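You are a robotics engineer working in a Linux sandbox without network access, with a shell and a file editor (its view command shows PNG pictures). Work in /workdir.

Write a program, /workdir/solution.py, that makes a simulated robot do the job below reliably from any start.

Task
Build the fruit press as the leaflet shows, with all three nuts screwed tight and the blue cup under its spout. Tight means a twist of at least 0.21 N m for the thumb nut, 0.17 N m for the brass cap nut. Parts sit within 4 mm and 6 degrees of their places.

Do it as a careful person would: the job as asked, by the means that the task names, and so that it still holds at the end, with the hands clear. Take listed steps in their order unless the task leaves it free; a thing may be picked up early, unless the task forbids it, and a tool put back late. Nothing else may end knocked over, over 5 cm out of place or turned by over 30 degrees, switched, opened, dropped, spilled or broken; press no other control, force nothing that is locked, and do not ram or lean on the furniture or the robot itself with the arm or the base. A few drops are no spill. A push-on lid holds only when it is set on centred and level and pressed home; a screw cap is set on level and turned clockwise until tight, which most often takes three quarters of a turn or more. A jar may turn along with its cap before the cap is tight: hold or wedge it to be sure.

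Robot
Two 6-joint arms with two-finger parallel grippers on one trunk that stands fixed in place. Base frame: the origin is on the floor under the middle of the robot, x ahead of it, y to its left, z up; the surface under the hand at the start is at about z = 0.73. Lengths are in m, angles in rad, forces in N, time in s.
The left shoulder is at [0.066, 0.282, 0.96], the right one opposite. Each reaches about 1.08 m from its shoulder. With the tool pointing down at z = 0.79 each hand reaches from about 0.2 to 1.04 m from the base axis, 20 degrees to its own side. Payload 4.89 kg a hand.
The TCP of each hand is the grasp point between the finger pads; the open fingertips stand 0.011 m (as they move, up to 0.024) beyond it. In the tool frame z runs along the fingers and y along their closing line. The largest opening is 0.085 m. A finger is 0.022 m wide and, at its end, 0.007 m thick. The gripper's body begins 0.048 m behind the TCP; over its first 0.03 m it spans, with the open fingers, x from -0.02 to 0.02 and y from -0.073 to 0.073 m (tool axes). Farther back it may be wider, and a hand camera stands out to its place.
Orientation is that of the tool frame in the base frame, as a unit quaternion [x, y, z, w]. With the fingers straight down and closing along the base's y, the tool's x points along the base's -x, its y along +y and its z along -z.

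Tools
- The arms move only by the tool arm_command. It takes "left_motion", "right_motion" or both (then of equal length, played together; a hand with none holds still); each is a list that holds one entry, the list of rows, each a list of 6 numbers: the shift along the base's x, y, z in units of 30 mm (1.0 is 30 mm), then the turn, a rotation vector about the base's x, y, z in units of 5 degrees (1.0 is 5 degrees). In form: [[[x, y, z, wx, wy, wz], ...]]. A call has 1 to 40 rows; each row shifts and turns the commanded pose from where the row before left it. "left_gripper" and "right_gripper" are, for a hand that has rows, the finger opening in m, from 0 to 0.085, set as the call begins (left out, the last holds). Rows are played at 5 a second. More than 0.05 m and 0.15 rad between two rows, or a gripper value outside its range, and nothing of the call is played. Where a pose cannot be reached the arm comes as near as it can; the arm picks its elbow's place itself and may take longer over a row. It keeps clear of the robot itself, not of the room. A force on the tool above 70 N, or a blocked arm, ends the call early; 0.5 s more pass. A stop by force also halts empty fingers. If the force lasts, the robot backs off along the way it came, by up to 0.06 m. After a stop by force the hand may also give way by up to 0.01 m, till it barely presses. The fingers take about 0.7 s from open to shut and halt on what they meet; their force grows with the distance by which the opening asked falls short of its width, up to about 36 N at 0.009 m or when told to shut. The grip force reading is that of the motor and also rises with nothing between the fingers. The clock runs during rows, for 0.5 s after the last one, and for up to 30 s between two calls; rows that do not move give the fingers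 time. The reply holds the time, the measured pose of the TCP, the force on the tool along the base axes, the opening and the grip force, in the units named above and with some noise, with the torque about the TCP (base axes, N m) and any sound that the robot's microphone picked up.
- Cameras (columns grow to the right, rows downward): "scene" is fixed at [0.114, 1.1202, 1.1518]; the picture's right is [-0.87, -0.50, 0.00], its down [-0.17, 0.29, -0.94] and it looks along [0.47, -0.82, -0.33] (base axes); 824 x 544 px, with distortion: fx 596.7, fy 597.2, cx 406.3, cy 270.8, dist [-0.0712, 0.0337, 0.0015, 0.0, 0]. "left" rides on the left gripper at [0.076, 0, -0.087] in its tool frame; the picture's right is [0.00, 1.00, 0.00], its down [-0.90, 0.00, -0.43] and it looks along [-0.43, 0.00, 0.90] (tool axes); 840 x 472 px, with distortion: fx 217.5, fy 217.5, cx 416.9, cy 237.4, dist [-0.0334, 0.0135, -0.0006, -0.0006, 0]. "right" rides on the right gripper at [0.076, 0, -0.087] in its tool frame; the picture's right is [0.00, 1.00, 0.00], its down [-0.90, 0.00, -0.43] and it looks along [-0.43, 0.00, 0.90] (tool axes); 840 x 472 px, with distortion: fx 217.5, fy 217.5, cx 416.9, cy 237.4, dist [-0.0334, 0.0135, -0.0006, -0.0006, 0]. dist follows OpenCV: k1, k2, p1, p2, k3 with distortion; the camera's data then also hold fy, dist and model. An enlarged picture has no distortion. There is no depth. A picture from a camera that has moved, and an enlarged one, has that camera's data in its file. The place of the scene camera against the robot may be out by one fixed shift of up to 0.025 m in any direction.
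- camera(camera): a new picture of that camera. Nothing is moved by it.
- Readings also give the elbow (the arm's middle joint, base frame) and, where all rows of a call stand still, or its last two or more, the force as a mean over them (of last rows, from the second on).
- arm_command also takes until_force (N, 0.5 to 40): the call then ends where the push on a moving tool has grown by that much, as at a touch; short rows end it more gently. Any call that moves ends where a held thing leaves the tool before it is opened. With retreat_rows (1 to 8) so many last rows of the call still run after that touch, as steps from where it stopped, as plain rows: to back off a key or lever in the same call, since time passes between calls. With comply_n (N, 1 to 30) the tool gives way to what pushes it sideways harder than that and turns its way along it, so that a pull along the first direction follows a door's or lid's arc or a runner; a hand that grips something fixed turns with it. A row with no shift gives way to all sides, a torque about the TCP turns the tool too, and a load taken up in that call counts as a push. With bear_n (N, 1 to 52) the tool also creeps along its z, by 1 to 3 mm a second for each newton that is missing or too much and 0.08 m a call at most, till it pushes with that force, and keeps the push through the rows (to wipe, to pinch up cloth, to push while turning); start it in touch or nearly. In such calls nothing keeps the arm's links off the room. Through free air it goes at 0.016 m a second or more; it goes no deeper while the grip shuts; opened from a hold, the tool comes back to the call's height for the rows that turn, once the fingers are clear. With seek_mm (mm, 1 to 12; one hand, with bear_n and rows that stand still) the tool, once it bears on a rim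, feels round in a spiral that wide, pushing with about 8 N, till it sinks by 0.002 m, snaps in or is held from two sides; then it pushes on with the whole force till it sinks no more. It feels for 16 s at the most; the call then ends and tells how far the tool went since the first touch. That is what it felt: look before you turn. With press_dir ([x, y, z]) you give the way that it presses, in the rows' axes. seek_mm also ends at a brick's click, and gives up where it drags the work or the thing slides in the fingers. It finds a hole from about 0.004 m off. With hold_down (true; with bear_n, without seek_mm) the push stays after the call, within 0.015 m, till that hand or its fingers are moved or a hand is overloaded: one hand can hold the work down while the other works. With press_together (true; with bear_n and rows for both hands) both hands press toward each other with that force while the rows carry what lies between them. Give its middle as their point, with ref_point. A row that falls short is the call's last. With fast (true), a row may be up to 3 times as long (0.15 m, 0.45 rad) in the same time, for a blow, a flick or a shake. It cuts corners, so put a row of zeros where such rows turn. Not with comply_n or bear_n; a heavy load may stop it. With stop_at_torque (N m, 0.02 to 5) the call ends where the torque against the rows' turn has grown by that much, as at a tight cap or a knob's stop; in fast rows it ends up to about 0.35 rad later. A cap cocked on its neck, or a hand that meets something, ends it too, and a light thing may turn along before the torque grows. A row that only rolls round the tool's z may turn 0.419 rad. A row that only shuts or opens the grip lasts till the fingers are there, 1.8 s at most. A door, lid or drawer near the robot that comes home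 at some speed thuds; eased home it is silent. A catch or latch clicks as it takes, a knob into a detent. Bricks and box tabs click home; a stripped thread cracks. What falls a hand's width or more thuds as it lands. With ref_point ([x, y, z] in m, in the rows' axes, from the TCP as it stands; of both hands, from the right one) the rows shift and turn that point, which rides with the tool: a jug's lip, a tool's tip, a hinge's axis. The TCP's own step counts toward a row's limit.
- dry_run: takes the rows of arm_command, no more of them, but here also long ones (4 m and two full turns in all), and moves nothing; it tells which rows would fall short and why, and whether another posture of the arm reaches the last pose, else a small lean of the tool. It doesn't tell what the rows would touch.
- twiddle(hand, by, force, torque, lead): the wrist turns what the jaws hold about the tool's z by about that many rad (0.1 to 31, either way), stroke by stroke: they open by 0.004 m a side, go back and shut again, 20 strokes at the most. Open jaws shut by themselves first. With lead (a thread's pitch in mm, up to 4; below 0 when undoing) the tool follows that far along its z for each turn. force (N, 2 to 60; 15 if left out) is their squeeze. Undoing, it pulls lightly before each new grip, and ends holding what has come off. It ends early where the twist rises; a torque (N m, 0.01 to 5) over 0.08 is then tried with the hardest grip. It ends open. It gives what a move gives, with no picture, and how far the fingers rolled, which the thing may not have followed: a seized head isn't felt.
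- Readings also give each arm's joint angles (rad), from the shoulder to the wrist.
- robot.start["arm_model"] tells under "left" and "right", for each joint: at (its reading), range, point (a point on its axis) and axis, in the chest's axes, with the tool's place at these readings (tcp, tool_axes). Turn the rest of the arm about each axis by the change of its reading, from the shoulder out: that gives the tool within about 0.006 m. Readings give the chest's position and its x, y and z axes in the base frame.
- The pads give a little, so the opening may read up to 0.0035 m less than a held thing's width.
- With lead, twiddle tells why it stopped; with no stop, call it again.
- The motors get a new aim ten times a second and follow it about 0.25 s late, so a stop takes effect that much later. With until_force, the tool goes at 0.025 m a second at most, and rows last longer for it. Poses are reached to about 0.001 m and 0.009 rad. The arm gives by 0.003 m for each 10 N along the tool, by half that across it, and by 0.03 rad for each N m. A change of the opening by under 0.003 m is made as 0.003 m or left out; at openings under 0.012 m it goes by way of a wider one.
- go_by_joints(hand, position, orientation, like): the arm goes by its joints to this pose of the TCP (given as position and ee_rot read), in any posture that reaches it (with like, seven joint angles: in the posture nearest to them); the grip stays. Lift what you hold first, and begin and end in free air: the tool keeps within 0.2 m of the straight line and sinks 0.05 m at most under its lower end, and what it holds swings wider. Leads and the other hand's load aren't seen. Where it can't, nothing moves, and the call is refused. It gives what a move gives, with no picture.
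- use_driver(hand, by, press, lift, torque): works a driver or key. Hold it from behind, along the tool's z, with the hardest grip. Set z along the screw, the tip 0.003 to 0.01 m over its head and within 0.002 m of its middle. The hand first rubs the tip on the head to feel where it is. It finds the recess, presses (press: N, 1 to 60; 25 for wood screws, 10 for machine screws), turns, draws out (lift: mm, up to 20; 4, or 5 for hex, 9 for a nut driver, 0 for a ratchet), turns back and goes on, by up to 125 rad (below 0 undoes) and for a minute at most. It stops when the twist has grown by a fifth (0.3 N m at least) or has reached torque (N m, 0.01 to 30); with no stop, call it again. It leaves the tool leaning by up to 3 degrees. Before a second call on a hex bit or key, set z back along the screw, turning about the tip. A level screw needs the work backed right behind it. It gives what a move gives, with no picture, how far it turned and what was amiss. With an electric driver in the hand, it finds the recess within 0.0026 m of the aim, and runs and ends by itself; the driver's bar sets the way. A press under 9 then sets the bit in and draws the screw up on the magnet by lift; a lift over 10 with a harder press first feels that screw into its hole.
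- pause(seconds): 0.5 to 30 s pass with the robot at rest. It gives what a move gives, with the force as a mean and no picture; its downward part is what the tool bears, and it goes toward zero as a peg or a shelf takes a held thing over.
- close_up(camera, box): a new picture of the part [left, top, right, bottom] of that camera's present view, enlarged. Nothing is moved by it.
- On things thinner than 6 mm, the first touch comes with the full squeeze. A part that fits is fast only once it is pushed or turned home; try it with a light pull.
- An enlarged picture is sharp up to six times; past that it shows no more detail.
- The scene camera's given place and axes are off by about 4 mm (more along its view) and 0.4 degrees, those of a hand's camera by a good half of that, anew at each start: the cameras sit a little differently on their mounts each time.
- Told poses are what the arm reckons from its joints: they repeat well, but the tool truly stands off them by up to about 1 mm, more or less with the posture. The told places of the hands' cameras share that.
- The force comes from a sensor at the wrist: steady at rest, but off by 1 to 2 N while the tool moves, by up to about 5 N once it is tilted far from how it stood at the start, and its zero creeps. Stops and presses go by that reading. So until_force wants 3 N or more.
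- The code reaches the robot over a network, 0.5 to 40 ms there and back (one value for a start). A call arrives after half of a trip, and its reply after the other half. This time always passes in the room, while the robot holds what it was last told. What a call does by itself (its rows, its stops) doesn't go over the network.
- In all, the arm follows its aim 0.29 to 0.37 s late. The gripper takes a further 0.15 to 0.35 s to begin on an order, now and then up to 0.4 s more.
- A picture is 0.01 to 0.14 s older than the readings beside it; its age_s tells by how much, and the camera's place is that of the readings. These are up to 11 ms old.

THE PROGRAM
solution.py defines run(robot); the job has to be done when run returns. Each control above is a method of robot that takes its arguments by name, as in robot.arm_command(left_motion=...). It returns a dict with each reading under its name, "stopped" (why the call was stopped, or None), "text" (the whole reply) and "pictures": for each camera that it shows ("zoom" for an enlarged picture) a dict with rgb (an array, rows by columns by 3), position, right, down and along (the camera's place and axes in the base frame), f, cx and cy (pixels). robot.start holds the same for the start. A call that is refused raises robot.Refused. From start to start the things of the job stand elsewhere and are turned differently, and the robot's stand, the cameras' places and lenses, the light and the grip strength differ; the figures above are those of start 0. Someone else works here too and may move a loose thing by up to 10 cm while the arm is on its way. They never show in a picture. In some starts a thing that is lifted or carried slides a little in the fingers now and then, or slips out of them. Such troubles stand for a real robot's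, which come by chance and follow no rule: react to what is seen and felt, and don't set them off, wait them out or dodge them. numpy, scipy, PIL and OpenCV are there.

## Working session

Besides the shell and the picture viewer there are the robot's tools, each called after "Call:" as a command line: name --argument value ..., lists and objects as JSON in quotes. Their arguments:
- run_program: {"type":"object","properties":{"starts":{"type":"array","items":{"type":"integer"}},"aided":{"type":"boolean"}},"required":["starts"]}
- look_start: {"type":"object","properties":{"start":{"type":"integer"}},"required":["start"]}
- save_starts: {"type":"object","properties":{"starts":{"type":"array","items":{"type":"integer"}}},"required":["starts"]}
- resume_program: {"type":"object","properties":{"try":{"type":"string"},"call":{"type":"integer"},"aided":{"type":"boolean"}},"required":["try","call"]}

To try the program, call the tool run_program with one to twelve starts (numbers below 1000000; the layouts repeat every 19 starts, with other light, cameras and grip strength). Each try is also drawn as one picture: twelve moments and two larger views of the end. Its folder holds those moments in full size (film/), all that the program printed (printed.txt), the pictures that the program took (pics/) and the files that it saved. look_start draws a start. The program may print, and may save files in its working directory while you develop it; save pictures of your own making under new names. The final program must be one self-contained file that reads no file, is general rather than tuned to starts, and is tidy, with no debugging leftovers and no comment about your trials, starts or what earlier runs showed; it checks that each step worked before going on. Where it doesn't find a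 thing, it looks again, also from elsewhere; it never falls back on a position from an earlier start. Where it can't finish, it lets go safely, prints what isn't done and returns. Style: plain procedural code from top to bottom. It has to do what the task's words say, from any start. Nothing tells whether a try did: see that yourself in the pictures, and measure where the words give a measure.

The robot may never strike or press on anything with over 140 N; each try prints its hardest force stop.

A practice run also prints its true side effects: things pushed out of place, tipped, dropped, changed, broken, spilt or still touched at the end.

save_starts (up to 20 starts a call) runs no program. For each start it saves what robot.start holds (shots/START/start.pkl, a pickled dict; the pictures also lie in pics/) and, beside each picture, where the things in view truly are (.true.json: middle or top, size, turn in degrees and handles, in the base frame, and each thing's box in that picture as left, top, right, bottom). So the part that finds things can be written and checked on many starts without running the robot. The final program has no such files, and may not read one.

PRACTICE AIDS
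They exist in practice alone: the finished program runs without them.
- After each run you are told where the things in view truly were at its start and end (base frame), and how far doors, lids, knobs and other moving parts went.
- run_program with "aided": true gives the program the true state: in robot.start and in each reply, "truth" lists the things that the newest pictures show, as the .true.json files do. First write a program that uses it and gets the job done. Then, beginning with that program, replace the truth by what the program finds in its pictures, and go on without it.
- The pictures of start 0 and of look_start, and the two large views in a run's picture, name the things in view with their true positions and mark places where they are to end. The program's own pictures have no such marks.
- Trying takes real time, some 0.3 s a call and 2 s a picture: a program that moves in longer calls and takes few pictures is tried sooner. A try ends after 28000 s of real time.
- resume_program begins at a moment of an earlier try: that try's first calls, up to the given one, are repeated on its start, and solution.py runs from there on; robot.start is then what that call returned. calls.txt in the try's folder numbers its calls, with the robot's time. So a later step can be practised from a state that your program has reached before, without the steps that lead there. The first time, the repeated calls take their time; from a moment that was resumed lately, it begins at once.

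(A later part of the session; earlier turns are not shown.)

```bash
cd /workdir; cat src/00_head* src/20_parts* 
```

```text
"""Builds the fruit press in the leaflet's order, finding every part with the hand cameras.

Poses are 4 x 4 frames in the base frame (m, rad). A part's frame has its origin under its middle; the stand's x runs
along its posts and its -y through the gap for the spout."""
from functools import lru_cache
from itertools import product

import cv2
import numpy as np
from numpy.linalg import inv, norm
from scipy.spatial import ConvexHull
from scipy.spatial.transform import Rotation

HANDS = ("left", "right")
SIDE = {"left": 1, "right": -1}
OPEN = 0.085

STATE = {}     # the robot, the table's height, the full squeeze, extra room for the arms, the planner's leanings
READINGS = {}  # the robot's newest readings
AIM = {}       # hand: the commanded pose
BASE = {}      # hand: where the arm's base axis meets its shoulder's height
LENS = {}      # hand: the camera's wide picture, for its lens data
BALANCE = {}   # hand: the colour gains that make white things white
CAMERA = {}    # hand: the camera's told pose in the tool frame
MOUNT = {}     # hand: the calibrated correction to that pose
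WORLD = {}     # name: pose of each part that is not in a hand
HELD = {}      # hand: (name, pose in the tool frame)
HOME = {}      # name: the pose in which the part last stood on the table or a tray
LOST = {}      # name: the spot near which a part has gone missing
BUILT = {}     # name of each part that is in place: what it sits on


class Setback(Exception):
    """A step did not work out and may be tried again."""



# ---------------------------------------------------------------- the parts

POST_X, POST_TOP, STUD_TOP, PLATE_TOP = 106, 200, 232, 70
PAN_FLOOR, SLOT_FLOOR, SLOT_RADIUS, FLOOR_TOP, HOOP_SEAT = 4, 5, 48.6, 21, 77
CUP_OUT = 125
RACK = [(x, y) for y in (-35, 35) for x in range(-112, 113, 56)]
TRAY_TOP = 0.005
STAVE = np.vstack([block(-12, 12, -4.5, 4.5, 2.2, 85.8), block(-10.9, 10.9, -3.4, 3.4, 0, 88)])


def arc(count, start=0, end=360):
    return np.linspace(start, end, count + 1)


def ring_wall(angles):
    return wall([(78.8, PLATE_TOP), (86.2, PLATE_TOP), (86.2, 80), (81.2, 80), (78.8, 77)], angles)


def stand_shape():
    solids = [np.vstack([rod(29.3, 59.6, PLATE_TOP - 0.7, x, y, 24) for x in (-98.3, 98.3) for y in (-60.3, 60.3)])]
    solids += ring_wall(arc(28, -79.2, 259.2))
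    for x in (-POST_X, POST_X):
        solids += [rod(12, PLATE_TOP, 77.7, x), rod(8, 77.7, POST_TOP, x), rod(3.9, POST_TOP, 226.5, x, sides=16),
                   lathe([(3.2, 226.5), (3.2, STUD_TOP - 1), (2.2, STUD_TOP)], x, sides=16)]
    return shape(solids, 5)


def pan_shape():
    solids = wall([(72.8, 0), (77.8, 0), (77.8, 22.3), (75.2, 22.3), (72.8, 19.2)], arc(28, -80.1, 260.1))
    solids += [block(x - 1.35, x + 1.35, -119.6, -73.2, 0, 16) for x in (-10.95, 10.95)]
    section = ((60.6, PAN_FLOOR), (66, PAN_FLOOR), (66, 12.3), (63, 12.3), (60.6, 8))
    lug = [(x, y, z) for x in (-12, 12) for y, z in section]
    solids += [turned(lug, 72 * k) for k in range(5)]
    return shape(solids, 4, [rod(72.5, 0, PAN_FLOOR), block(-9.6, 9.6, -119.6, -70, 0, PAN_FLOOR)])


def floor_shape():
    k = 1 / np.cos(np.pi / 10)
    solids = wall([(54.5 * k, 0), (59.8 * k, 0), (59.8 * k, 21), (56.5 * k, 21), (54.5 * k, 18)], arc(10))
    solids.append(lathe([(43.7 * k, 0), (43.7 * k, 21.5)], sides=10))
    return shape(solids, 4, [lathe([(57 * k, 0), (57 * k, SLOT_FLOOR)], sides=10)])


def bar_shape():
    solids = [block(-96, 96, -9, 9, 2, 17.6), rod(17.9, 0, 28), rod(7.2, 28, 68.5, sides=24), rod(11, 68.5, 72.5),
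              lathe([(7.5, 72.5), (7.5, 86.3), (5.3, 88.2)], sides=4), rod(2.8, 88.2, 100, sides=16)]
    for x in (-POST_X, POST_X):
        solids += tube(4.6, 13.9, 0, 20.3, arc(24), x)
    return shape(solids, 3)


def wheel_shape():
    ball = lathe([(4.1, 0), (8, 4.4), (8, 11.6), (4.1, 16)], 50, sides=12)
    spoke = rod(4.4, 14, 44, sides=12)[:, ::-1] + (0, 0, 8)
    return shape(tube(8.25, 18.8, 0, 16, arc(4)) + [turned(s, 90 * k) for k in range(4) for s in (ball, spoke)], 3)


def part(model, colour, level, symmetry):
    """level: height (mm) of the outline that is searched for; symmetry: equal turns in a circle, 0 if round."""
    return dict(model, colour=colour, level=level / 1000, symmetry=symmetry)


PARTS = {
    "stand": part(stand_shape(), "red", PLATE_TOP, 2),
    "cup": part(shape(wall([(25, 0), (28.9, 54), (25.7, 54), (22, 0)], arc(36)), 4, [rod(23, 0, 3)]), "blue", 54, 0),
    "pan": part(pan_shape(), "grey", 19.5, 1),
    "floor": part(floor_shape(), "dark", 21, 10),
    "stave": part(shape([STAVE], 2), "wood", 88, 2),
    "rack": part(shape([STAVE + (x, y, 0) for x, y in RACK], 3,
                       [block(x - 15.5, x + 15.5, y - 8, y + 8, 0, 22) for x, y in RACK]), "wood", 88, 2),
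    "hoop": part(shape(wall([(60.6, 0), (61.4, 0), (61.4, 20), (45.5, 20), (45.5, 16)], arc(48)), 4), "grey", 20, 0),
    "plunger": part(shape([rod(42.5, 0, 16), lathe([(16, 16), (16, 88), (14, 90)]), rod(11.9, 90, 91)], 4),
                    "wood", 16, 0),
    "crossbar": part(bar_shape(), "red", 19, 2),
    "thumb nut": part(shape([lathe([(14.7, 6.3), (14.7, 19), (13.1, 21)]), rod(9, 0, 6.3), rod(4, -0.1, 1)], 2),
                      "dark", 18, 0),
    "handwheel": part(wheel_shape(), "red or dark", 14, 4),
    "cap nut": part(shape([lathe([(12.2, 0), (12.2, 16.1), (8.55, 20.3)]), rod(3, -0.1, 1)], 2), "brass", 17, 0),
}
# kind: the tilts (degrees) at which a fallen part can come to lie; at the first it lies on its side
FALLS = {"cup": (86, 180), "stave": (90,), "hoop": (180,), "plunger": (110, 180), "crossbar": (95,),
         "thumb nut": (90, 43, 180), "cap nut": (90, 131, 180)}
RING_BACK = shape(ring_wall(arc(4, 66, 114)), 2)
RING_BACK = dict(RING_BACK, **{key: RING_BACK[key][np.abs(RING_BACK["points"][:, 0]) < 0.012]
                               for key in ("points", "tangents", "n1", "n2")})
FIXTURES = {"holder": shape([block(-15.5, 15.5, -8, 8, 0, 22)], 4),
            "leaflet": shape([], 1, [block(0.37 * z, 200, -240, 240, 0, z + 15) for z in range(0, 280, 15)])}


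def kind_of(name):
    return name.rstrip(" 0123456789")


def model_of(name):
    return FIXTURES.get(kind_of(name)) or PARTS[kind_of(name)]


def corners_of(name, T):
    return apply(T, model_of(name)["corners"])


def resting(name, tilt):
    """The part's poses on a level top at this tilt (degrees), each in a level frame under its middle."""
    rests = []
    for spin in (0, 90) if kind_of(name) == "stave" and tilt else (0,):
        T = twist((0, 0, 0, np.radians(tilt), 0, 0)) @ at(degrees=spin)
        low, high = (limit(corners_of(name, T), axis=0) for limit in (np.min, np.max))
        rests.append(frame(-np.r_[(low + high)[:2] / 2, low[2]]) @ T)
    return rests


def rests_of(name):
    return [np.eye(4)] + [T for tilt in FALLS.get(kind_of(name), ()) for T in resting(name, tilt)]


def scenery(*without):
    return [(model_of(name), T) for name, T in WORLD.items() if name not in without]


def fingertip(width):
    """How far the fingertips stand beyond the TCP at this opening."""
    return np.sqrt(0.05715 ** 2 - (width / 2 - 0.0052) ** 2) - 0.0330


@lru_cache(None)
def hand_shape(width_mm):
    """The gripper with its camera, in the tool frame."""
    half, tip = width_mm / 2, fingertip(width_mm / 1000) * 1000
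    elbow = 64 + half * 0.28
    finger = [block(-11, 11, half, half + 7, tip - 38, tip), block(-11, 11, half + 6, half + 13, tip - 42, tip - 6),
              np.vstack([block(-19, 19, half, half + 29, tip - 52, tip - 41), block(-19, 19, 5, elbow, -98, tip - 85)])]
    body = np.vstack([block(-19, 19, -18, 18, -60, -48), block(-19, 19, -42, 42, -105, -78)])
    return shape([], 1, finger + [f * (1, -1, 1) for f in finger] + [body, rod(39, -200, -97, sides=12),
                                                                   block(-54, -30, -25, 25, -128, -81)])


CAMERA_BODY = shape([], 1, [block(59, 100, -25, 25, -118, -78)])
```

```bash
cd /workdir; cat src/55_handle*
```

```text
# ---------------------------------------------------------------- taking parts and setting them down

# kind: the grip's offset along the part's y, the fingertips' height, the opening, the width (mm), the turn (degrees)
GRIPS = {
    "stand": (82, 71.5, 26, 8.3, 0),
    "cup": (0, 36, 76, 57, 0),
    "pan": (75.4, 5.5, 16, 5.7, 0),
    "floor": (-57.6, 15.2, 11, 5.7, 0),
    "stave": (0, 66, 22, 9, 0),
    "hoop": (52.7, 10, 26, 17.3, 0),
    "plunger": (0, 68, 48, 32, 0),
    "crossbar": (0, 74, 26, 10.6, 45),
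    "thumb nut": (0, 6, 44, 29.8, 0),
    "handwheel": (0, 3.5, 46, 34.7, 45),
    "cap nut": (0, 4, 39, 24.8, 0),
}
# kind: the height (mm) on its axis at which a fallen part is taken, and the opening and width for closing along its x
ACROSS = {"cup": (44, 76, 57), "stave": (76, 34, 24), "plunger": (62, 48, 32), "crossbar": (43, 34, 14.4),
          "thumb nut": (13.5, 44, 29.8), "cap nut": (8.5, 39, 24.8)}
LET_GO_ABOVE = {"pan": 0.005, "hoop": 0.005}  # a finger meets the stand's ring or a stave before the part is down
STOPS_ABOVE = {"pan": 0.005, "stave": 0.004, "hoop": 0.011, "thumb nut": 0.007, "handwheel": 0.001, "cap nut": 0.005}
THREADS = {"thumb nut": (1.25, 0.30), "cap nut": (1.0, 0.25)}  # pitch (mm) and tightening torque (N m)


def widths_of(name, grip=np.eye(4)):
    """The opening for reaching round the part, and its width in the grip."""
    kind = kind_of(name)
    return np.divide(ACROSS[kind][1:] if kind in ACROSS and abs(grip[0, 1]) > 0.9 else GRIPS[kind][2:4], 1000)


def grips_of(name):
    """The tool's poses for the grip, in the part's frame.

    The pan is taken between two of its lugs. A finger gets only 6 mm into a slot of the floor; leaning outward puts
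    the other one lower on the wall, by as much as lets the squeeze balance the floor's weight. The crossbar is taken
    by the square on its screw. On flat faces the hand may slant, to add to its reach or to keep off a post."""
    y, tip, _, width, turn = GRIPS[kind_of(name)]
    lean = np.clip((165 / STATE["squeeze"] - 3) / 17, 0.07, 0.24) if name == "floor" else 0
    slants = {"crossbar": (0, 0.26, -0.26), "stave": (0, 0.2, -0.2)}.get(kind_of(name), (0,))
    return [at(degrees=bearing) @ at(0, y, tip - 14.5 * lean) @ twist((0, 0, 0, lean, 0, 0))
            @ at(0, 0, 11 * abs(slant), turn + flip) @ twist((0, 0, 0, 0, slant, 0))
            @ at(z=1000 * fingertip(width / 1000)) @ DOWN
            for bearing in {"pan": (-36, 36), "crossbar": (0, 90)}.get(name, (0,))
            for flip in (0, 180) for slant in slants]


def cross_grips(name, inset):
    """Grips for a fallen part, slanted against its axis, which passes by inset (mm) inside a corner of the pads."""
    stave, grips = kind_of(name) == "stave", []
    places = [(ACROSS[kind_of(name)][0], slant) for slant in (45, 55, 35, 25, 65, 90, 115, 125, 135, 145, 155)]
    places += [(height, 90) for height in (44, 60) if stave]
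    for turn, (height, slant), side, flip in product((90, 0) if stave else (90,), places, (1, -1), (0, 180)):
        tip = 1000 * fingertip(widths_of(name, at(degrees=turn))[1])
        grips.append(at(z=height, degrees=turn) @ twist((0, 0, 0, 0, np.radians(slant), 0))
                     @ at(side * (11 - inset), 0, tip - inset, flip) @ DOWN)
    return grips


def equal_turns(name):
    return turns(1 if name == "stand" else model_of(name)["symmetry"] or 24)


def equal_poses(name, T):
    return [T @ turn for turn in equal_turns(name)]


def hover_height(name):
    """How far above its grip the hand waits while it looks."""
    return model_of(name)["corners"][:, 2].max() - GRIPS[kind_of(name)][1] / 1000 + 0.022


def raised(T):
    return bool(T[2, 3] > STATE["table"] + 0.05)


def fallen(name):
    return kind_of(name) in ACROSS and tilt_of(WORLD[name]) > 0.5


def in_press(name, T):
    """Whether the pose is at or just over one of the part's places in the press."""
    places = [WORLD[support] @ place for kind, support, place, _, _ in leaflet_steps()
              if kind == kind_of(name) and support in WORLD]
    return raised(T) and any(tilt_of(T) < 0.3 and apart(T, P) < 0.012 and T[2, 3] < P[2, 3] + 0.04 for P in places)


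def grip_pose(name, T, grip):
    return shifted(T @ grip, dz=LET_GO_ABOVE[name]) if name in LET_GO_ABOVE and in_press(name, T) else T @ grip


def backed(goal, T, distance):
    """The tool's pose on its way in to the goal: along the axis of a part at T, or from above if that lies down."""
    return shifted(goal, *distance * (T[:3, 2] if 0.06 < tilt_of(T) < 0.7 else np.array([0, 0, 1])))


def ranked(hand, name, poses, grip, lift):
    """(cost, index) of the part's poses at which this grip has room, the easiest first."""
    wide, narrow = widths_of(name, grip)
    without = [name] + list(BUILT) * in_press(name, poses[0])
    options = []
    for k, pose in enumerate(poses):
        T, bottom = grip_pose(name, pose, grip), corners_of(name, pose)[:, 2].min()
        if T[2, 2] > -0.45 or apply(T, hand_points(round(narrow * 1000)))[:, 2].min() < bottom + 0.0007:
            continue
        if arm_points(hand, shifted(T, dz=lift), 0.01) is None:
            continue
        tight = [headroom(hand, T, wide, height_map(margin, *without)) < 0 for margin in (0.002, 0.005, 0.012)]
        if not tight[0]:
            lean, roll = posture(hand, T)
            stretched = arm_points(hand, shifted(T, dz=lift), 0.03) is None
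            cost = abs(roll - STATE["roll"]) + 12 * norm(lean) + 3 * tight[1] + 1.5 * tight[2] + 4 * stretched
            options.append((cost, k))
    return sorted(options)


def plan(hand, name, start, goals, entry, grips=None):
    """The easiest way for this hand from start to one of the goals: (cost, pose, grip, the goal's index) or None."""
    sources = equal_poses(name, start)
    ways = []
    for grip in grips or grips_of(name):
        picks = ranked(hand, name, sources, grip, hover_height(name))
        places = ranked(hand, name, goals, grip, entry + 0.025) if picks else []
        ways += [(a + b, sources[i], grip, j) for a, i in picks[:2] for b, j in places[:2]]
    for cost, source, grip, j in sorted(ways, key=lambda way: way[0]):
        if route(hand, shifted(source @ grip, dz=0.03), shifted(goals[j] @ grip, dz=entry + 0.025),
                 widths_of(name, grip)[1], (name, inv(grip)), margins=(0.018,)):
            return cost, source, grip, j
    return None


def viewpoints(hand, name, hover):
    """A pose beside the hover, if there is room for one, and the hover itself."""
    heights, width = height_map(0.015), widths_of(name)[0]
    for T in [shifted(hover @ frame((0, y, 0)), dz=dz) for dz in (0.05, 0.1, 0.15, 0.02) for y in (0.07, -0.07)]:
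        if headroom(hand, T, width, heights) > 0.015 and arm_points(hand, T, 0.012) is not None:
            if route(hand, hover, T, width, margins=(0.018,)):
                return [T, hover]
    return [hover]


def refit(views, model, T, slack, others):
    """The fit from T or, if that is clearly better, from the likeliest pose near it; and its score."""
    close = fit(views, model, T, slack, NEAR, others)
    wide = fit(views, model, likeliest(views, model, T, nearby(model), others), slack, FAR, others)
    return wide if wide[1] > close[1] + 0.04 else close


def relocate(name, T):
    """Records a part's new pose, and takes along what is built on it."""
    move = T @ inv(WORLD[name])
    WORLD[name] = T
    for other, support in BUILT.items():
        if support == name and other != "cup":
            relocate(other, move @ WORLD[other])


def lose(name):
    """Marks a part as one that has to be looked for anew."""
    LOST[name] = apply(WORLD.pop(name), model_of(name)["corners"].mean(0))[:2]


def measure(hand, name, T, stops):
    """Views the part, thought to be at T, from these stops, and records its pose; it is lost if it is not there."""
    model, others = model_of(name), scenery(name)
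    views = []
    for stop in stops:
        if norm(stop - AIM[hand]) > 0.01:
            travel(hand, stop)
        views.append(look_at(hand, name, T))
    found, quality = refit(views, model, T, FREE, others)
    note("  measured", name, _mm(T, found), quality, "z", (found[2, 3] - STATE["table"]) * 1000)
    if tilt_of(found) * model["corners"][:, 0].max() < 0.001:
        found, quality = fit(views, model, frame(found[:3, 3], yaw_of(found)), UPRIGHT, NEAR[1:], others)
        note("  levelled", _mm(T, found), quality)
    keep("m" + name, views, [(model, found)], others)
    if quality < FOUND or score(views[-1:], model, found, others) < 0.8 * FOUND:
        lose(name)
        raise Setback(f"the {kind_of(name)} is not where it should be")
    WORLD[name] = found
    return found


def grasp(hand, name, goal):
    """Goes down round the part to the tool pose goal, and takes hold of it."""
    T = WORLD[name]
    wide, narrow = widths_of(name, inv(T) @ goal)
    glide(hand, backed(goal, T, hover_height(name) - 0.017))
    deeper, pace = (0.001, 0.0012) if name == "floor" else (0.0, 0.004)
    glide(hand, backed(goal, T, -deeper), pace, until_force=4)
    note("  at grip", _mm(goal, tool(hand)))
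    if tool(hand)[2, 3] > goal[2, 3] + 0.003:
        glide(hand, backed(goal, T, hover_height(name)))
        raise Setback(f"the fingers did not get round the {kind_of(name)}")
    set_fingers(hand, squeezed(name))
    if abs(opening(hand) - narrow + 0.001) > 0.0035:
        set_fingers(hand, wide)
        glide(hand, backed(goal, T, hover_height(name)), 0.01)
        raise Setback(f"the fingers did not close well on the {kind_of(name)}")
    HELD[hand] = (name, frame((inv(tool(hand)) @ goal)[:3, 3] * (1, 0, 1)) @ inv(goal) @ WORLD.pop(name))


def pick(hand, name, source, grip):
    """Looks at the part once more and takes hold of it."""
    take_turn(hand)
    stops = viewpoints(hand, name, backed(source @ grip, source, hover_height(name)))
    travel(hand, stops[0], widths_of(name, grip)[0])
    T = measure(hand, name, source, stops)
    if not ranked(hand, name, [T], grip, 0.02):
        raise Setback(f"the {kind_of(name)} needs another grip")
    if not raised(T) and tilt_of(T) < 0.1:
        HOME[name] = T
    grasp(hand, name, grip_pose(name, T, grip))


def measure_hold(hand):
    """Finds anew how the part sits in the fingers, where it may have slid or sagged."""
    name, hold = HELD[hand]
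    model, before, others = model_of(name), tool(hand) @ hold, scenery()
    views = [look(hand, np.vstack([apply(shifted(before, dz=dz), model["corners"]) for dz in (0, -0.008)]))]
    pinch = inv(hold) @ frame((0, 0, 0.015))
    sag = 0.06 * (GRIPS[kind_of(name)][0] != 0)
    slack = (0.001, 0.001, 0.003, sag, 0.05, 0.04 * (kind_of(name) != "stave"))
    slides = [pinch @ twist((0, 0, dz, rx, ry, 0)) @ inv(pinch) for dz in np.arange(-2, 13) * 0.001
              for rx in np.unique(np.arange(-7, 8) * sag / 2) for ry in np.arange(-4, 5) * 0.035]
    fits = [fit(views, model, before, np.minimum(slack, [0.0005] * 3 + [0.005] * 3), NEAR[1:], others, pinch),
            fit(views, model, before, slack, NEAR, others, pinch),
            fit(views, model, likeliest(views, model, before, slides, others, 0.0007), slack, NEAR, others, pinch)]
    T = fits[np.argmax([quality - doubt for (_, quality), doubt in zip(fits, (0, 0.04, 0.08))])][0]
    note("  hold", _mm(before, T), *[q for _, q in fits])
    HELD[hand] = (name, inv(tool(hand)) @ T)
    keep("hold" + name, views, [(model, tool(hand) @ HELD[hand][1])], others)


def carry(hand, T):
    """Brings the held part to this pose and sees how it sits in the fingers there."""
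    travel(hand, T @ inv(HELD[hand][1]))
    measure_hold(hand)


def lower(hand, T, entry):
    """Lowers the held part to the pose T till it bears; tells how far above T it has stopped."""
    name, hold = HELD[hand]
    goal = T @ inv(hold)
    mouth = WORLD["hoop"] if name == "plunger" and raised(T) else T
    for height in (entry + 0.012, entry + 0.004):
        if tool(hand)[2, 3] > goal[2, 3] + height:
            glide(hand, shifted(goal, *(mouth - T)[:2, 3], height))
    glide(hand, shifted(goal, dz=-0.006), 0.003, until_force=10 if raised(T) and name != "hoop" else 4)
    note("  down", _mm(goal, tool(hand)))
    return tool(hand)[2, 3] - goal[2, 3]


def let_go(hand):
    name, hold = HELD.pop(hand)
    WORLD[name] = tool(hand) @ hold
    set_fingers(hand, widths_of(name, inv(hold))[0])
    rise(hand, hover_height(name), 0.01)


def sight_support(hand, support, place):
    """Finds anew where the support is, while the held part hangs over its place on it."""
    name, hold = HELD[hand]
    corners = model_of(name)["corners"]
    foot = apply(WORLD[support] @ place, corners[corners[:, 2] < 0.025])
    views = [look_at(hand, support, WORLD[support]),
             look(hand, np.vstack([foot + offset for offset in rod(0.02, -0.01, 0.01, sides=4)]))]
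    model, others = model_of(support), scenery(support) + [(model_of(name), tool(hand) @ hold)]
    T, quality = refit(views, model, WORLD[support], (0.002, 0.002, 0, 0, 0, 0.01), others)
    note("  support", support, _mm(WORLD[support], T), quality)
    keep("set" + name, views, [(model, T), others[-1]], others[:-1])
    if quality < 0.8 * FOUND:
        raise Setback(f"the {support} is not where it should be")
    relocate(support, T)


def set_on(hand, support, place, entry):
    """Lowers the held part to its place, which is given in the support's frame."""
    name = HELD[hand][0]
    for x, y in ((0, 0), (0, 0), (1, 0), (-1, 0), (0, 1), (0, -1)):
        carry(hand, shifted(WORLD[support] @ place, dz=entry + 0.025))
        if name != "cup":
            sight_support(hand, support, place)
        if lower(hand, WORLD[support] @ place @ at(x, y), entry) < STOPS_ABOVE.get(kind_of(name), 0) + 0.0025:
            return
    raise Setback(f"the {kind_of(name)} does not go down to its place")


def misfit(name, T, goal):
    """How far the part is off, as a share of what the task allows; a raised edge counts as well."""
    corners = model_of(name)["corners"]
    middle = (0, 0, corners[:, 2].max() / 2)
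    lifted = (apply(T, corners) - apply(frame(goal[:3, 3], yaw_of(T)), corners))[:, 2].max()
    angle = norm(turn_between(T, goal)) if model_of(name)["symmetry"] else tilt_of(T)
    return max(norm(apply(T, middle) - apply(goal, middle)) / 0.004, angle / np.radians(6), lifted / 0.005)


def regrip(hand, name):
    """Takes a part that is nearly in place again, by its highest side; returns the turn by which it then counts."""
    T = WORLD[name]
    ways = [(cost - 1000 * (T @ turn @ grip)[2, 3], turn, grip) for grip in grips_of(name)
            for cost, k in ranked(hand, name, equal_poses(name, T), grip, 0.03)
            for turn in [equal_turns(name)[k]]]
    if not ways:
        raise Setback(f"the {kind_of(name)} cannot be taken again")
    _, turn, grip = min(ways, key=lambda way: way[0])
    target = grip_pose(name, T @ turn, grip)
    WORLD[name] = T @ turn
    travel(hand, shifted(target, dz=hover_height(name)), widths_of(name)[0])
    grasp(hand, name, target)
    return turn


def nudge(hand, name, goal):
    """Sets a part right that is nearly in place. A hoop that has caught on a stave is drawn out over it."""
    T = WORLD[name]
    turn = regrip(hand, name)
    goal = frame(goal[:3, 3], yaw_of(goal if model_of(name)["symmetry"] else T)) @ turn
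    hold = HELD[hand][1]
    rise(hand, 0.002)
    if name == "hoop" and tilt_of(T) > 0.015:
        glide(hand, shifted(AIM[hand], *(goal @ at(y=2) - tool(hand) @ hold)[:2, 3]), 0.002)
        lower(hand, goal @ at(y=2), 0.01)
    glide(hand, shifted(goal @ inv(hold), dz=0.002), 0.003, until_force=10)
    lower(hand, goal, 0.01)
    let_go(hand)
    WORLD[name] = WORLD[name] @ inv(turn)


def settle(hand, name, goal):
    """Looks how the part has come to rest, and corrects it until it sits well within what is allowed."""
    for allowed in (0.55, 0.6, 0.7, 0.8, 0.9):
        error = misfit(name, measure(hand, name, goal, viewpoints(hand, name, AIM[hand])[::-1]), goal)
        note("  misfit", name, error)
        if error < allowed:
            WORLD[name] = frame(np.r_[WORLD[name][:2, 3], goal[2, 3]], yaw_of(WORLD[name]))
            return
        if error > 3 or allowed == 0.9:
            break
        nudge(hand, name, goal)
    raise Setback(f"the {kind_of(name)} has not come to rest in its place")


def twiddle(hand, pitch, torque):
    """Turns a nut on, or off with a pitch below 0, until something stops it; returns what did."""
    for _ in range(5):
        stopped = call("twiddle", hand=hand, by=31 * np.sign(pitch), force=25, torque=torque, lead=pitch)["stopped"]
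        AIM[hand] = tool(hand)
        if stopped:
            break
    return stopped or ""


def screw(hand, goal):
    """Turns the held nut down until it is tight on its seat; one that binds on the way is taken off again."""
    name, hold = HELD.pop(hand)
    pitch, torque = THREADS[kind_of(name)]
    for _ in range(3):
        tight = "torque asked" in twiddle(hand, pitch, torque)
        HELD[hand] = (name, hold)
        let_go(hand)
        T = measure(hand, name, WORLD[name], viewpoints(hand, name, AIM[hand])[::-1])
        note("  nut", tight, _mm(goal, T))
        seated = apart(T, goal) < 0.003 and T[2, 3] < goal[2, 3] + 0.002
        if tight and seated:
            return
        if apart(T, goal) > 0.003:
            break
        regrip(hand, name)
        name, hold = HELD.pop(hand)
        if tight:
            twiddle(hand, -pitch, 2 * torque)
            HELD[hand] = (name, hold)
            break
    raise Setback(f"the {kind_of(name)} has not come down tight on its seat")
```

```bash
cd /workdir; cat src/57_recover* src/60_run*
```

```text
# ---------------------------------------------------------------- making room and mending mishaps

def outside(spots, points):
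    """How far each spot lies outside the outline of these points, seen from above."""
    outline = ConvexHull(points[:, :2]).equations
    return (spots @ outline[:, :2].T + outline[:, 2]).max(1)


def bare_level(view, spot, radius):
    """The height of the spot over the table if it is all table or all tray within radius, else None."""
    rgb, x, y, _ = top_view(view, spot, STATE["table"], radius, 0.002)
    wood = coloured(rgb, "wood")[np.hypot(x - spot[0], y - spot[1]) < radius].mean()
    return 0.0 if wood > 0.98 else TRAY_TOP if wood < 0.02 else None


def room_at(name, points, height=0.04):
    """How far these points are from the things other than the part that stand higher than this."""
    low = np.uint8(height_map(0, name) < STATE["table"] + height)
    return cv2.distanceTransform(low, cv2.DIST_L2, 5)[cells(points)] * MAP_CELL


def free_spot(name, spacing, way_to):
    """What way_to gives for a frame at an open spot near the part, and the height of that spot over the table."""
    radius = max(0.03, np.ptp(model_of(name)["corners"], axis=0).max() / 2)
    spots = np.array(list(product(np.arange(0.3, 1.0, spacing), np.arange(-0.6, 0.95, spacing))))
    spots = spots[outside(spots, np.vstack([corners_of(other, T) for other, T in HOME.items()])) < 0.015]
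    for other, T in WORLD.items():
        spots = spots[outside(spots, corners_of(other, T)) > radius + 0.008]
    costs = 0.2 * norm(spots - WORLD[name][:2, 3], axis=1) - np.minimum(room_at(name, spots), 0.15)
    middle = view = None
    for share, spot in product((1, 0.7), spots[np.argsort(costs)]):
        if middle is not None and norm(spot - middle) < 0.09 and bare_level(view, spot, share * radius) is None:
            continue
        way = way_to(frame(np.r_[spot, STATE["table"]]))
        if way:
            if middle is None or norm(spot - middle) > 0.09:
                middle, view = spot, look_over(hand_near(spot), spot, 0.19)
            level = bare_level(view, spot, share * radius)
            note("  spot", spot, level)
            if level is not None:
                return way, level
    raise Setback(f"there is no free spot for the {kind_of(name)}")


def set_down(hand, T):
    """Sets the held part on the table or a tray, in the pose T."""
    carry(hand, shifted(T, dz=0.045))
    lower(hand, T, 0.02)
    let_go(hand)


def move_aside(name, spacing, way_to):
    """Takes the part, draws it out from under the press if it lies there, and sets it down at a free spot."""
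    (hand, source, grip, goal), level = free_spot(name, spacing, way_to)
    note("== move", name, hand, "call", _N[0], np.degrees([tilt_of(source), tilt_of(goal), np.pi - tilt_of(source @ grip), np.pi - tilt_of(goal @ grip)]), goal[:3, 3])
    pick(hand, name, source, grip)
    rise(hand, 0.028, 0.008)
    points = apply(AIM[hand] @ HELD[hand][1], model_of(name)["points"])
    away = (AIM[hand] - WORLD["stand"])[:3, 3] * (1, 1, 0) / apart(AIM[hand], WORLD["stand"])
    if points[:, 2].max() < STATE["table"] + 0.06:
        depth = outside(points[:, :2], corners_of("stand", WORLD["stand"])).min()
        glide(hand, shifted(AIM[hand], *away * max(0, 0.01 - 1.4 * depth)), 0.006)
    set_down(hand, shifted(goal, dz=level))


def way_by(holds, name, goals):
    """The first of the holds (hand, pose, grip) that brings the part to one of the goals, with that goal."""
    for hand, source, grip in holds:
        way = plan(hand, name, source, goals, 0.02, [grip])
        if way:
            return hand, way[1], grip, goals[way[3]]
    return None


def hand_over(name, goals, entry):
    """Has one hand set the part down where the other can take it on to one of the goals."""
    for giver, taker in (HANDS, HANDS[::-1]):
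        if any(ranked(taker, name, goals, grip, entry + 0.025) for grip in grips_of(name)):
            if plan(giver, name, WORLD[name], equal_poses(name, WORLD[name]), 0.02):
                break
    else:
        raise Setback(f"neither hand can bring the {kind_of(name)} to its place")

    def way_to(spot):
        above = spot[:3, 3] + (0, 0, 0.18)
        return (all(arm_points(hand, pointing_down(hand, above)) is not None for hand in HANDS)
                and plan(taker, name, spot, goals, entry)
                and way_by([(giver, WORLD[name], grip) for grip in grips_of(name)], name, equal_poses(name, spot)))

    move_aside(name, 0.015, way_to)


def holds_of(name, T):
    """Each (hand, pose, grip) by which a fallen part at T can be taken, the firmest first."""
    ends = [T, T @ at(z=88) @ DOWN] if kind_of(name) == "stave" else [T]
    return [(hand, pose, grip) for inset in (8, 5.5, 3.5, 2) for grip in cross_grips(name, inset) for pose in ends
            for hand in HANDS if ranked(hand, name, equal_poses(name, pose), grip, hover_height(name))]


def push_out(name):
    """Pushes a part that is hemmed in to a more open place, with the shut fingers."""
    points = apply(WORLD[name], model_of(name)["points"])
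    foot = np.r_[points.mean(0)[:2], points[:, 2].min()]
    hand = hand_near(foot[:2])
    rgb, x, y, _ = top_view(look_over(hand, foot[:2], 0.16, 0.28), foot, foot[2], 0.16, MAP_CELL)
    other = (cv2.medianBlur(coloured(rgb, "wood").astype(np.float32), 5) > 0.5) != (foot[2] < STATE["table"] + 0.003)
    rims = np.c_[x[other], y[other]]
    heights, with_part = height_map(0.002, name).copy(), height_map(0.002)
    np.maximum.at(heights, cells(rims[outside(rims, points) > 0.006]), foot[2] + 0.008)
    shifts = [turn[:3, 0] * length for turn in turns(24) for length in (0.02, 0.035, 0.05, 0.07, 0.1, 0.14)]
    leans = [twist((0, 0, 0, a, b, 0)) for a, b in sorted(product((0, 0.3, -0.3, 0.55, -0.55), repeat=2), key=norm)]
    ends = np.vstack([points + shift for shift in shifts])
    room = np.minimum(room_at(name, ends), 0.08) + 2 * np.minimum(room_at(name, ends, 0.01), 0.04)
    gains = room.reshape(len(shifts), -1).mean(1) - 0.15 * norm(shifts, axis=1)
    for shift in (shifts[k] for k in np.argsort(gains)[::-1]):
        if max((heights[cells(points + s * shift)] > foot[2] + 0.004).mean() for s in np.linspace(0.2, 1, 13)) > 0.02:
            continue
        back = shift / norm(shift) * -0.002
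        behind = next(foot + k * back for k in range(99) if outside((foot + k * back)[None, :2], points) > 0.016)
        for lean, turn in product(leans, turns(4)):
            T = frame(behind, np.arctan2(shift[1], shift[0])) @ lean @ turn @ frame((0, 0, fingertip(0))) @ DOWN
            T = shifted(T, dz=foot[2] + 0.002 - apply(T, hand_points(0))[:, 2].min())
            if (headroom(hand, T, 0, with_part) > 0
                    and all(headroom(hand, shifted(T, *s * shift), 0, heights) > 0 for s in (0, 0.4, 0.7, 1.1))):
                note("== push", name, hand, "call", _N[0], shift * 1000, np.degrees(np.pi - tilt_of(T)))
                travel(hand, shifted(T, dz=0.03), 0)
                if not feel_down(hand, 0.03):
                    glide(hand, shifted(T, *(shift - 3 * back)), 0.004, until_force=6)
                rise(hand, 0.03, 0.01)
                return
    raise Setback(f"there is no room to take up the fallen {kind_of(name)}")


def set_upright(name):
    """Stands a fallen part up, with the hand slanted one way to take it and the other way to set it down.

    A squat part may be let go a little short of upright. Where one move won't do, the part is first laid on its side
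    in a place from which it will."""
    holds, short = holds_of(name, WORLD[name]), 0 if kind_of(name) == "stave" else 18

    def poses(spot, tilt):
        return [spot @ turn @ rest for rest in resting(name, tilt) for turn in turns(12)]

    def way_to(spot):
        if all(arm_points(hand, pointing_down(hand, spot[:3, 3] + (0, 0, 0.1))) is None for hand, _, _ in holds):
            return None
        side, upright = FALLS[kind_of(name)][0], poses(spot, short)
        ways = (way_by(holds, name, [goal]) for goal in poses(spot, side + short * (tilt_of(WORLD[name]) > 2.4)))
        return way_by(holds, name, upright) or next(
            (way for way in ways if way and way_by(holds_of(name, way[3]), name, upright)), None)

    if holds:
        move_aside(name, 0.05, way_to)
    else:
        push_out(name)
    lose(name)
    tidy_up()


def clear_cup_place():
    """Drags the stand back by its ring if a tray reaches into the place where the cup has to stand."""
    for _ in range(3):
        place = WORLD["stand"] @ at(y=-CUP_OUT)
        view = look_over("left", place[:2, 3], 0.07, 0.27)
        rgb, x, y, _ = top_view(view, place[:2, 3], STATE["table"] + TRAY_TOP, 0.05, 0.001)
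        tray = cv2.medianBlur(coloured(rgb, "grey").astype(np.float32), 5) > 0.6
        across, back, _ = apply(inv(place), np.c_[x[tray], y[tray], x[tray]]).T
        inside = (np.hypot(across, back) < 0.0275) & (back < 0)
        keep("room", [view], [(model_of("cup"), place)])
        depth = (back[inside] + np.sqrt(0.0275 ** 2 - across[inside] ** 2)).max(initial=0)
        if depth < 0.001:
            return
        note("  tray reaches in by", depth * 1000)
        way = plan("left", "stand", WORLD["stand"], [WORLD["stand"]], 0.1)
        if not way:
            break
        pick("left", "stand", *way[1:3])
        glide("left", shifted(AIM["left"], *place[:2, 1] * (depth + 0.009)), 0.003)
        let_go("left")
        measure("left", "stand", WORLD["stand"], viewpoints("left", "stand", AIM["left"])[::-1])
        WORLD["stand"] = frame(np.r_[WORLD["stand"][:2, 3], STATE["table"]], yaw_of(WORLD["stand"]))
    raise Setback("the cup's place could not be cleared")


def put_back(hand):
    """Sets the held part down where it last stood."""
    name = HELD[hand][0]
    homes = equal_poses(name, HOME[name])
    options = ranked(hand, name, homes, inv(HELD[hand][1]), 0.05)
    if not options:
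        raise Setback(f"the {kind_of(name)} cannot be put back")
    set_down(hand, homes[options[0][1]])


def put_down_here(hand):
    if feel_down(hand, 0.19, 6) or feel_down(hand, 0.19, 6):
        let_go(hand)


def tidy_up():
    """Empties the hands and finds what has gone missing."""
    for hand in list(HELD):
        put_back(hand)
    for name, spot in list(LOST.items()):
        recover(name, spot)
        note("  found again", name, WORLD[name][:3, 3] * 1000, np.degrees(tilt_of(WORLD[name])))
        del LOST[name]


# ---------------------------------------------------------------- the leaflet's steps

def leaflet_steps():
    """(kind, what it sits on, its place there, its equal turns, the height in mm over which it is guided)"""
    slots = (90, 54, 126, 18, 162, 198, 342, 234, 306, 270)
    return [("cup", "stand", at(y=-CUP_OUT, degrees=90), 2, 0),
            ("pan", "stand", at(z=PLATE_TOP), 1, 10.5),
            ("floor", "pan", at(z=PAN_FLOOR), 1, 9),
            *[("stave", "floor", at(degrees=a - 90) @ at(y=SLOT_RADIUS, z=SLOT_FLOOR), 2, 17) for a in slots],
            ("hoop", "stand", at(z=PLATE_TOP + PAN_FLOOR + HOOP_SEAT), 10, 17),
            ("plunger", "stand", at(z=PLATE_TOP + PAN_FLOOR + FLOOR_TOP), 24, 76),
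            ("crossbar", "stand", at(z=POST_TOP), 2, 32),
            *[("thumb nut", "crossbar", at(x=x, z=20.3), 24, 12) for x in (-POST_X, POST_X)],
            ("handwheel", "crossbar", at(z=72.5), 4, 28),
            ("cap nut", "crossbar", at(z=88), 24, 11)]


def choose(names, goals, entry):
    """The easiest way to bring one of these parts to a goal: (hand, part, pose, grip, the goal's index) or None."""
    ways = []
    for hand in HANDS:
        for name in names:
            way = plan(hand, name, WORLD[name], goals, entry)
            if way:
                ways.append((way[0] - SIDE[hand] * STATE["leftward"], hand, name, *way[1:]))
                break
    return min(ways, key=lambda way: way[0])[1:] if ways else None


def prepare(kind, goals, entry):
    """Chooses the part to take next, as choose does, after standing it up or handing it over if it needs that."""
    for _ in range(6):
        names = sorted((name for name in WORLD if kind_of(name) == kind and name not in BUILT), key=lambda name: (
            not raised(WORLD[name]), fallen(name), norm(WORLD[name][:3, 3] - BASE["left"])))
        choice = not fallen(names[0]) and choose([name for name in names if not fallen(name)], goals, entry)
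        if choice:
            return choice
        tilted = [name for name in names if kind in ACROSS and tilt_of(WORLD[name]) > 0.15]
        if tilted:
            set_upright(tilted[0])
        else:
            hand_over(names[0], goals, entry)
    raise Setback(f"the {kind} is still out of reach")


def install(kind, support, place, count, entry):
    """Brings one part of this kind to its place."""
    entry /= 1000
    places = [place @ turn for turn in turns(count)]
    goals = [WORLD[support] @ place for place in places]
    hand, name, source, grip, k = prepare(kind, goals, entry)
    note("==", name, hand, "call", _N[0], "rolls", posture(hand, source @ grip)[1], posture(hand, goals[k] @ grip)[1])
    pick(hand, name, source, grip)
    rise(hand, 0.03, 0.008)
    set_on(hand, support, places[k], entry)
    if kind in THREADS:
        screw(hand, WORLD[support] @ places[k])
    else:
        let_go(hand)
        settle(hand, name, WORLD[support] @ places[k])
    WORLD[name] = WORLD[name] @ inv(turns(count)[k])
    BUILT[name] = support


def check_cup():
    """Looks whether the cup still stands under the spout, and else brings it back in from the front."""
    goals = [WORLD["stand"] @ at(y=-CUP_OUT, degrees=a) for a in (90, 270)]
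    view = look_over("left", goals[0][:2, 3], 0.03, 0.2)
    T, quality = refit([view], model_of("cup"), goals[0], ROUGH, scenery("cup"))
    note("  cup", _mm(goals[0], T), quality)
    keep("cup", [view], [(model_of("cup"), T)], scenery("cup"))
    if quality > FOUND and apart(T, goals[0]) < 0.003:
        return
    BUILT.pop("cup", None)
    lose("cup")
    tidy_up()
    hand, _, T, grip, k = prepare("cup", goals, 0)
    pick(hand, "cup", T, grip)
    rise(hand, 0.007, 0.005)
    goal = shifted(goals[k] @ inv(HELD[hand][1]), dz=0.01)
    if apart(T, goals[k]) > 0.04:
        travel(hand, shifted(goal, *WORLD["stand"][:2, 1] * -0.045))
    glide(hand, goal, 0.005, until_force=5)
    lower(hand, goals[k], 0)
    let_go(hand)
    settle(hand, "cup", goals[k])


def persist(action, *arguments):
    """Tries an action until it works, in the later tries with other wrist rolls and the other hand first."""
    for roll, leftward in ((0, 2), (0, 2), (1.3, 2), (0, -20), (-1.3, 20), (0, 2), (1.3, -20), (0, 2)):
        STATE.update(roll=roll, leftward=leftward)
        try:
            tidy_up()
            action(*arguments)
            return True
        except Exception as setback:
            print(f"Setback: {setback}.")
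            note("SETBACK", setback if isinstance(setback, Setback) else "BUG " + _tb.format_exc(), "call", _N[0])
    return False


def withdraw(hand):
    """Lets go of what is still held, where something bears it, and takes the hand away."""
    for action in (put_back, put_down_here, park):
        try:
            if hand in HELD or action is park:
                action(hand)
        except Exception as setback:
            print(f"Setback: {setback}.")


def run(robot):
    begin(robot)
    jobs = [("finding the parts", survey), ("clearing the cup's place", clear_cup_place),
            *[(f"fitting the {step[0]}", install, *step) for step in leaflet_steps()], ("checking the cup", check_cup)]
    while jobs and persist(*jobs[0][1:]):
        jobs.pop(0)
    for hand in HANDS:
        withdraw(hand)
    print("Not done: " + ", ".join(job[0] for job in jobs) if jobs else "The press is built.")
```

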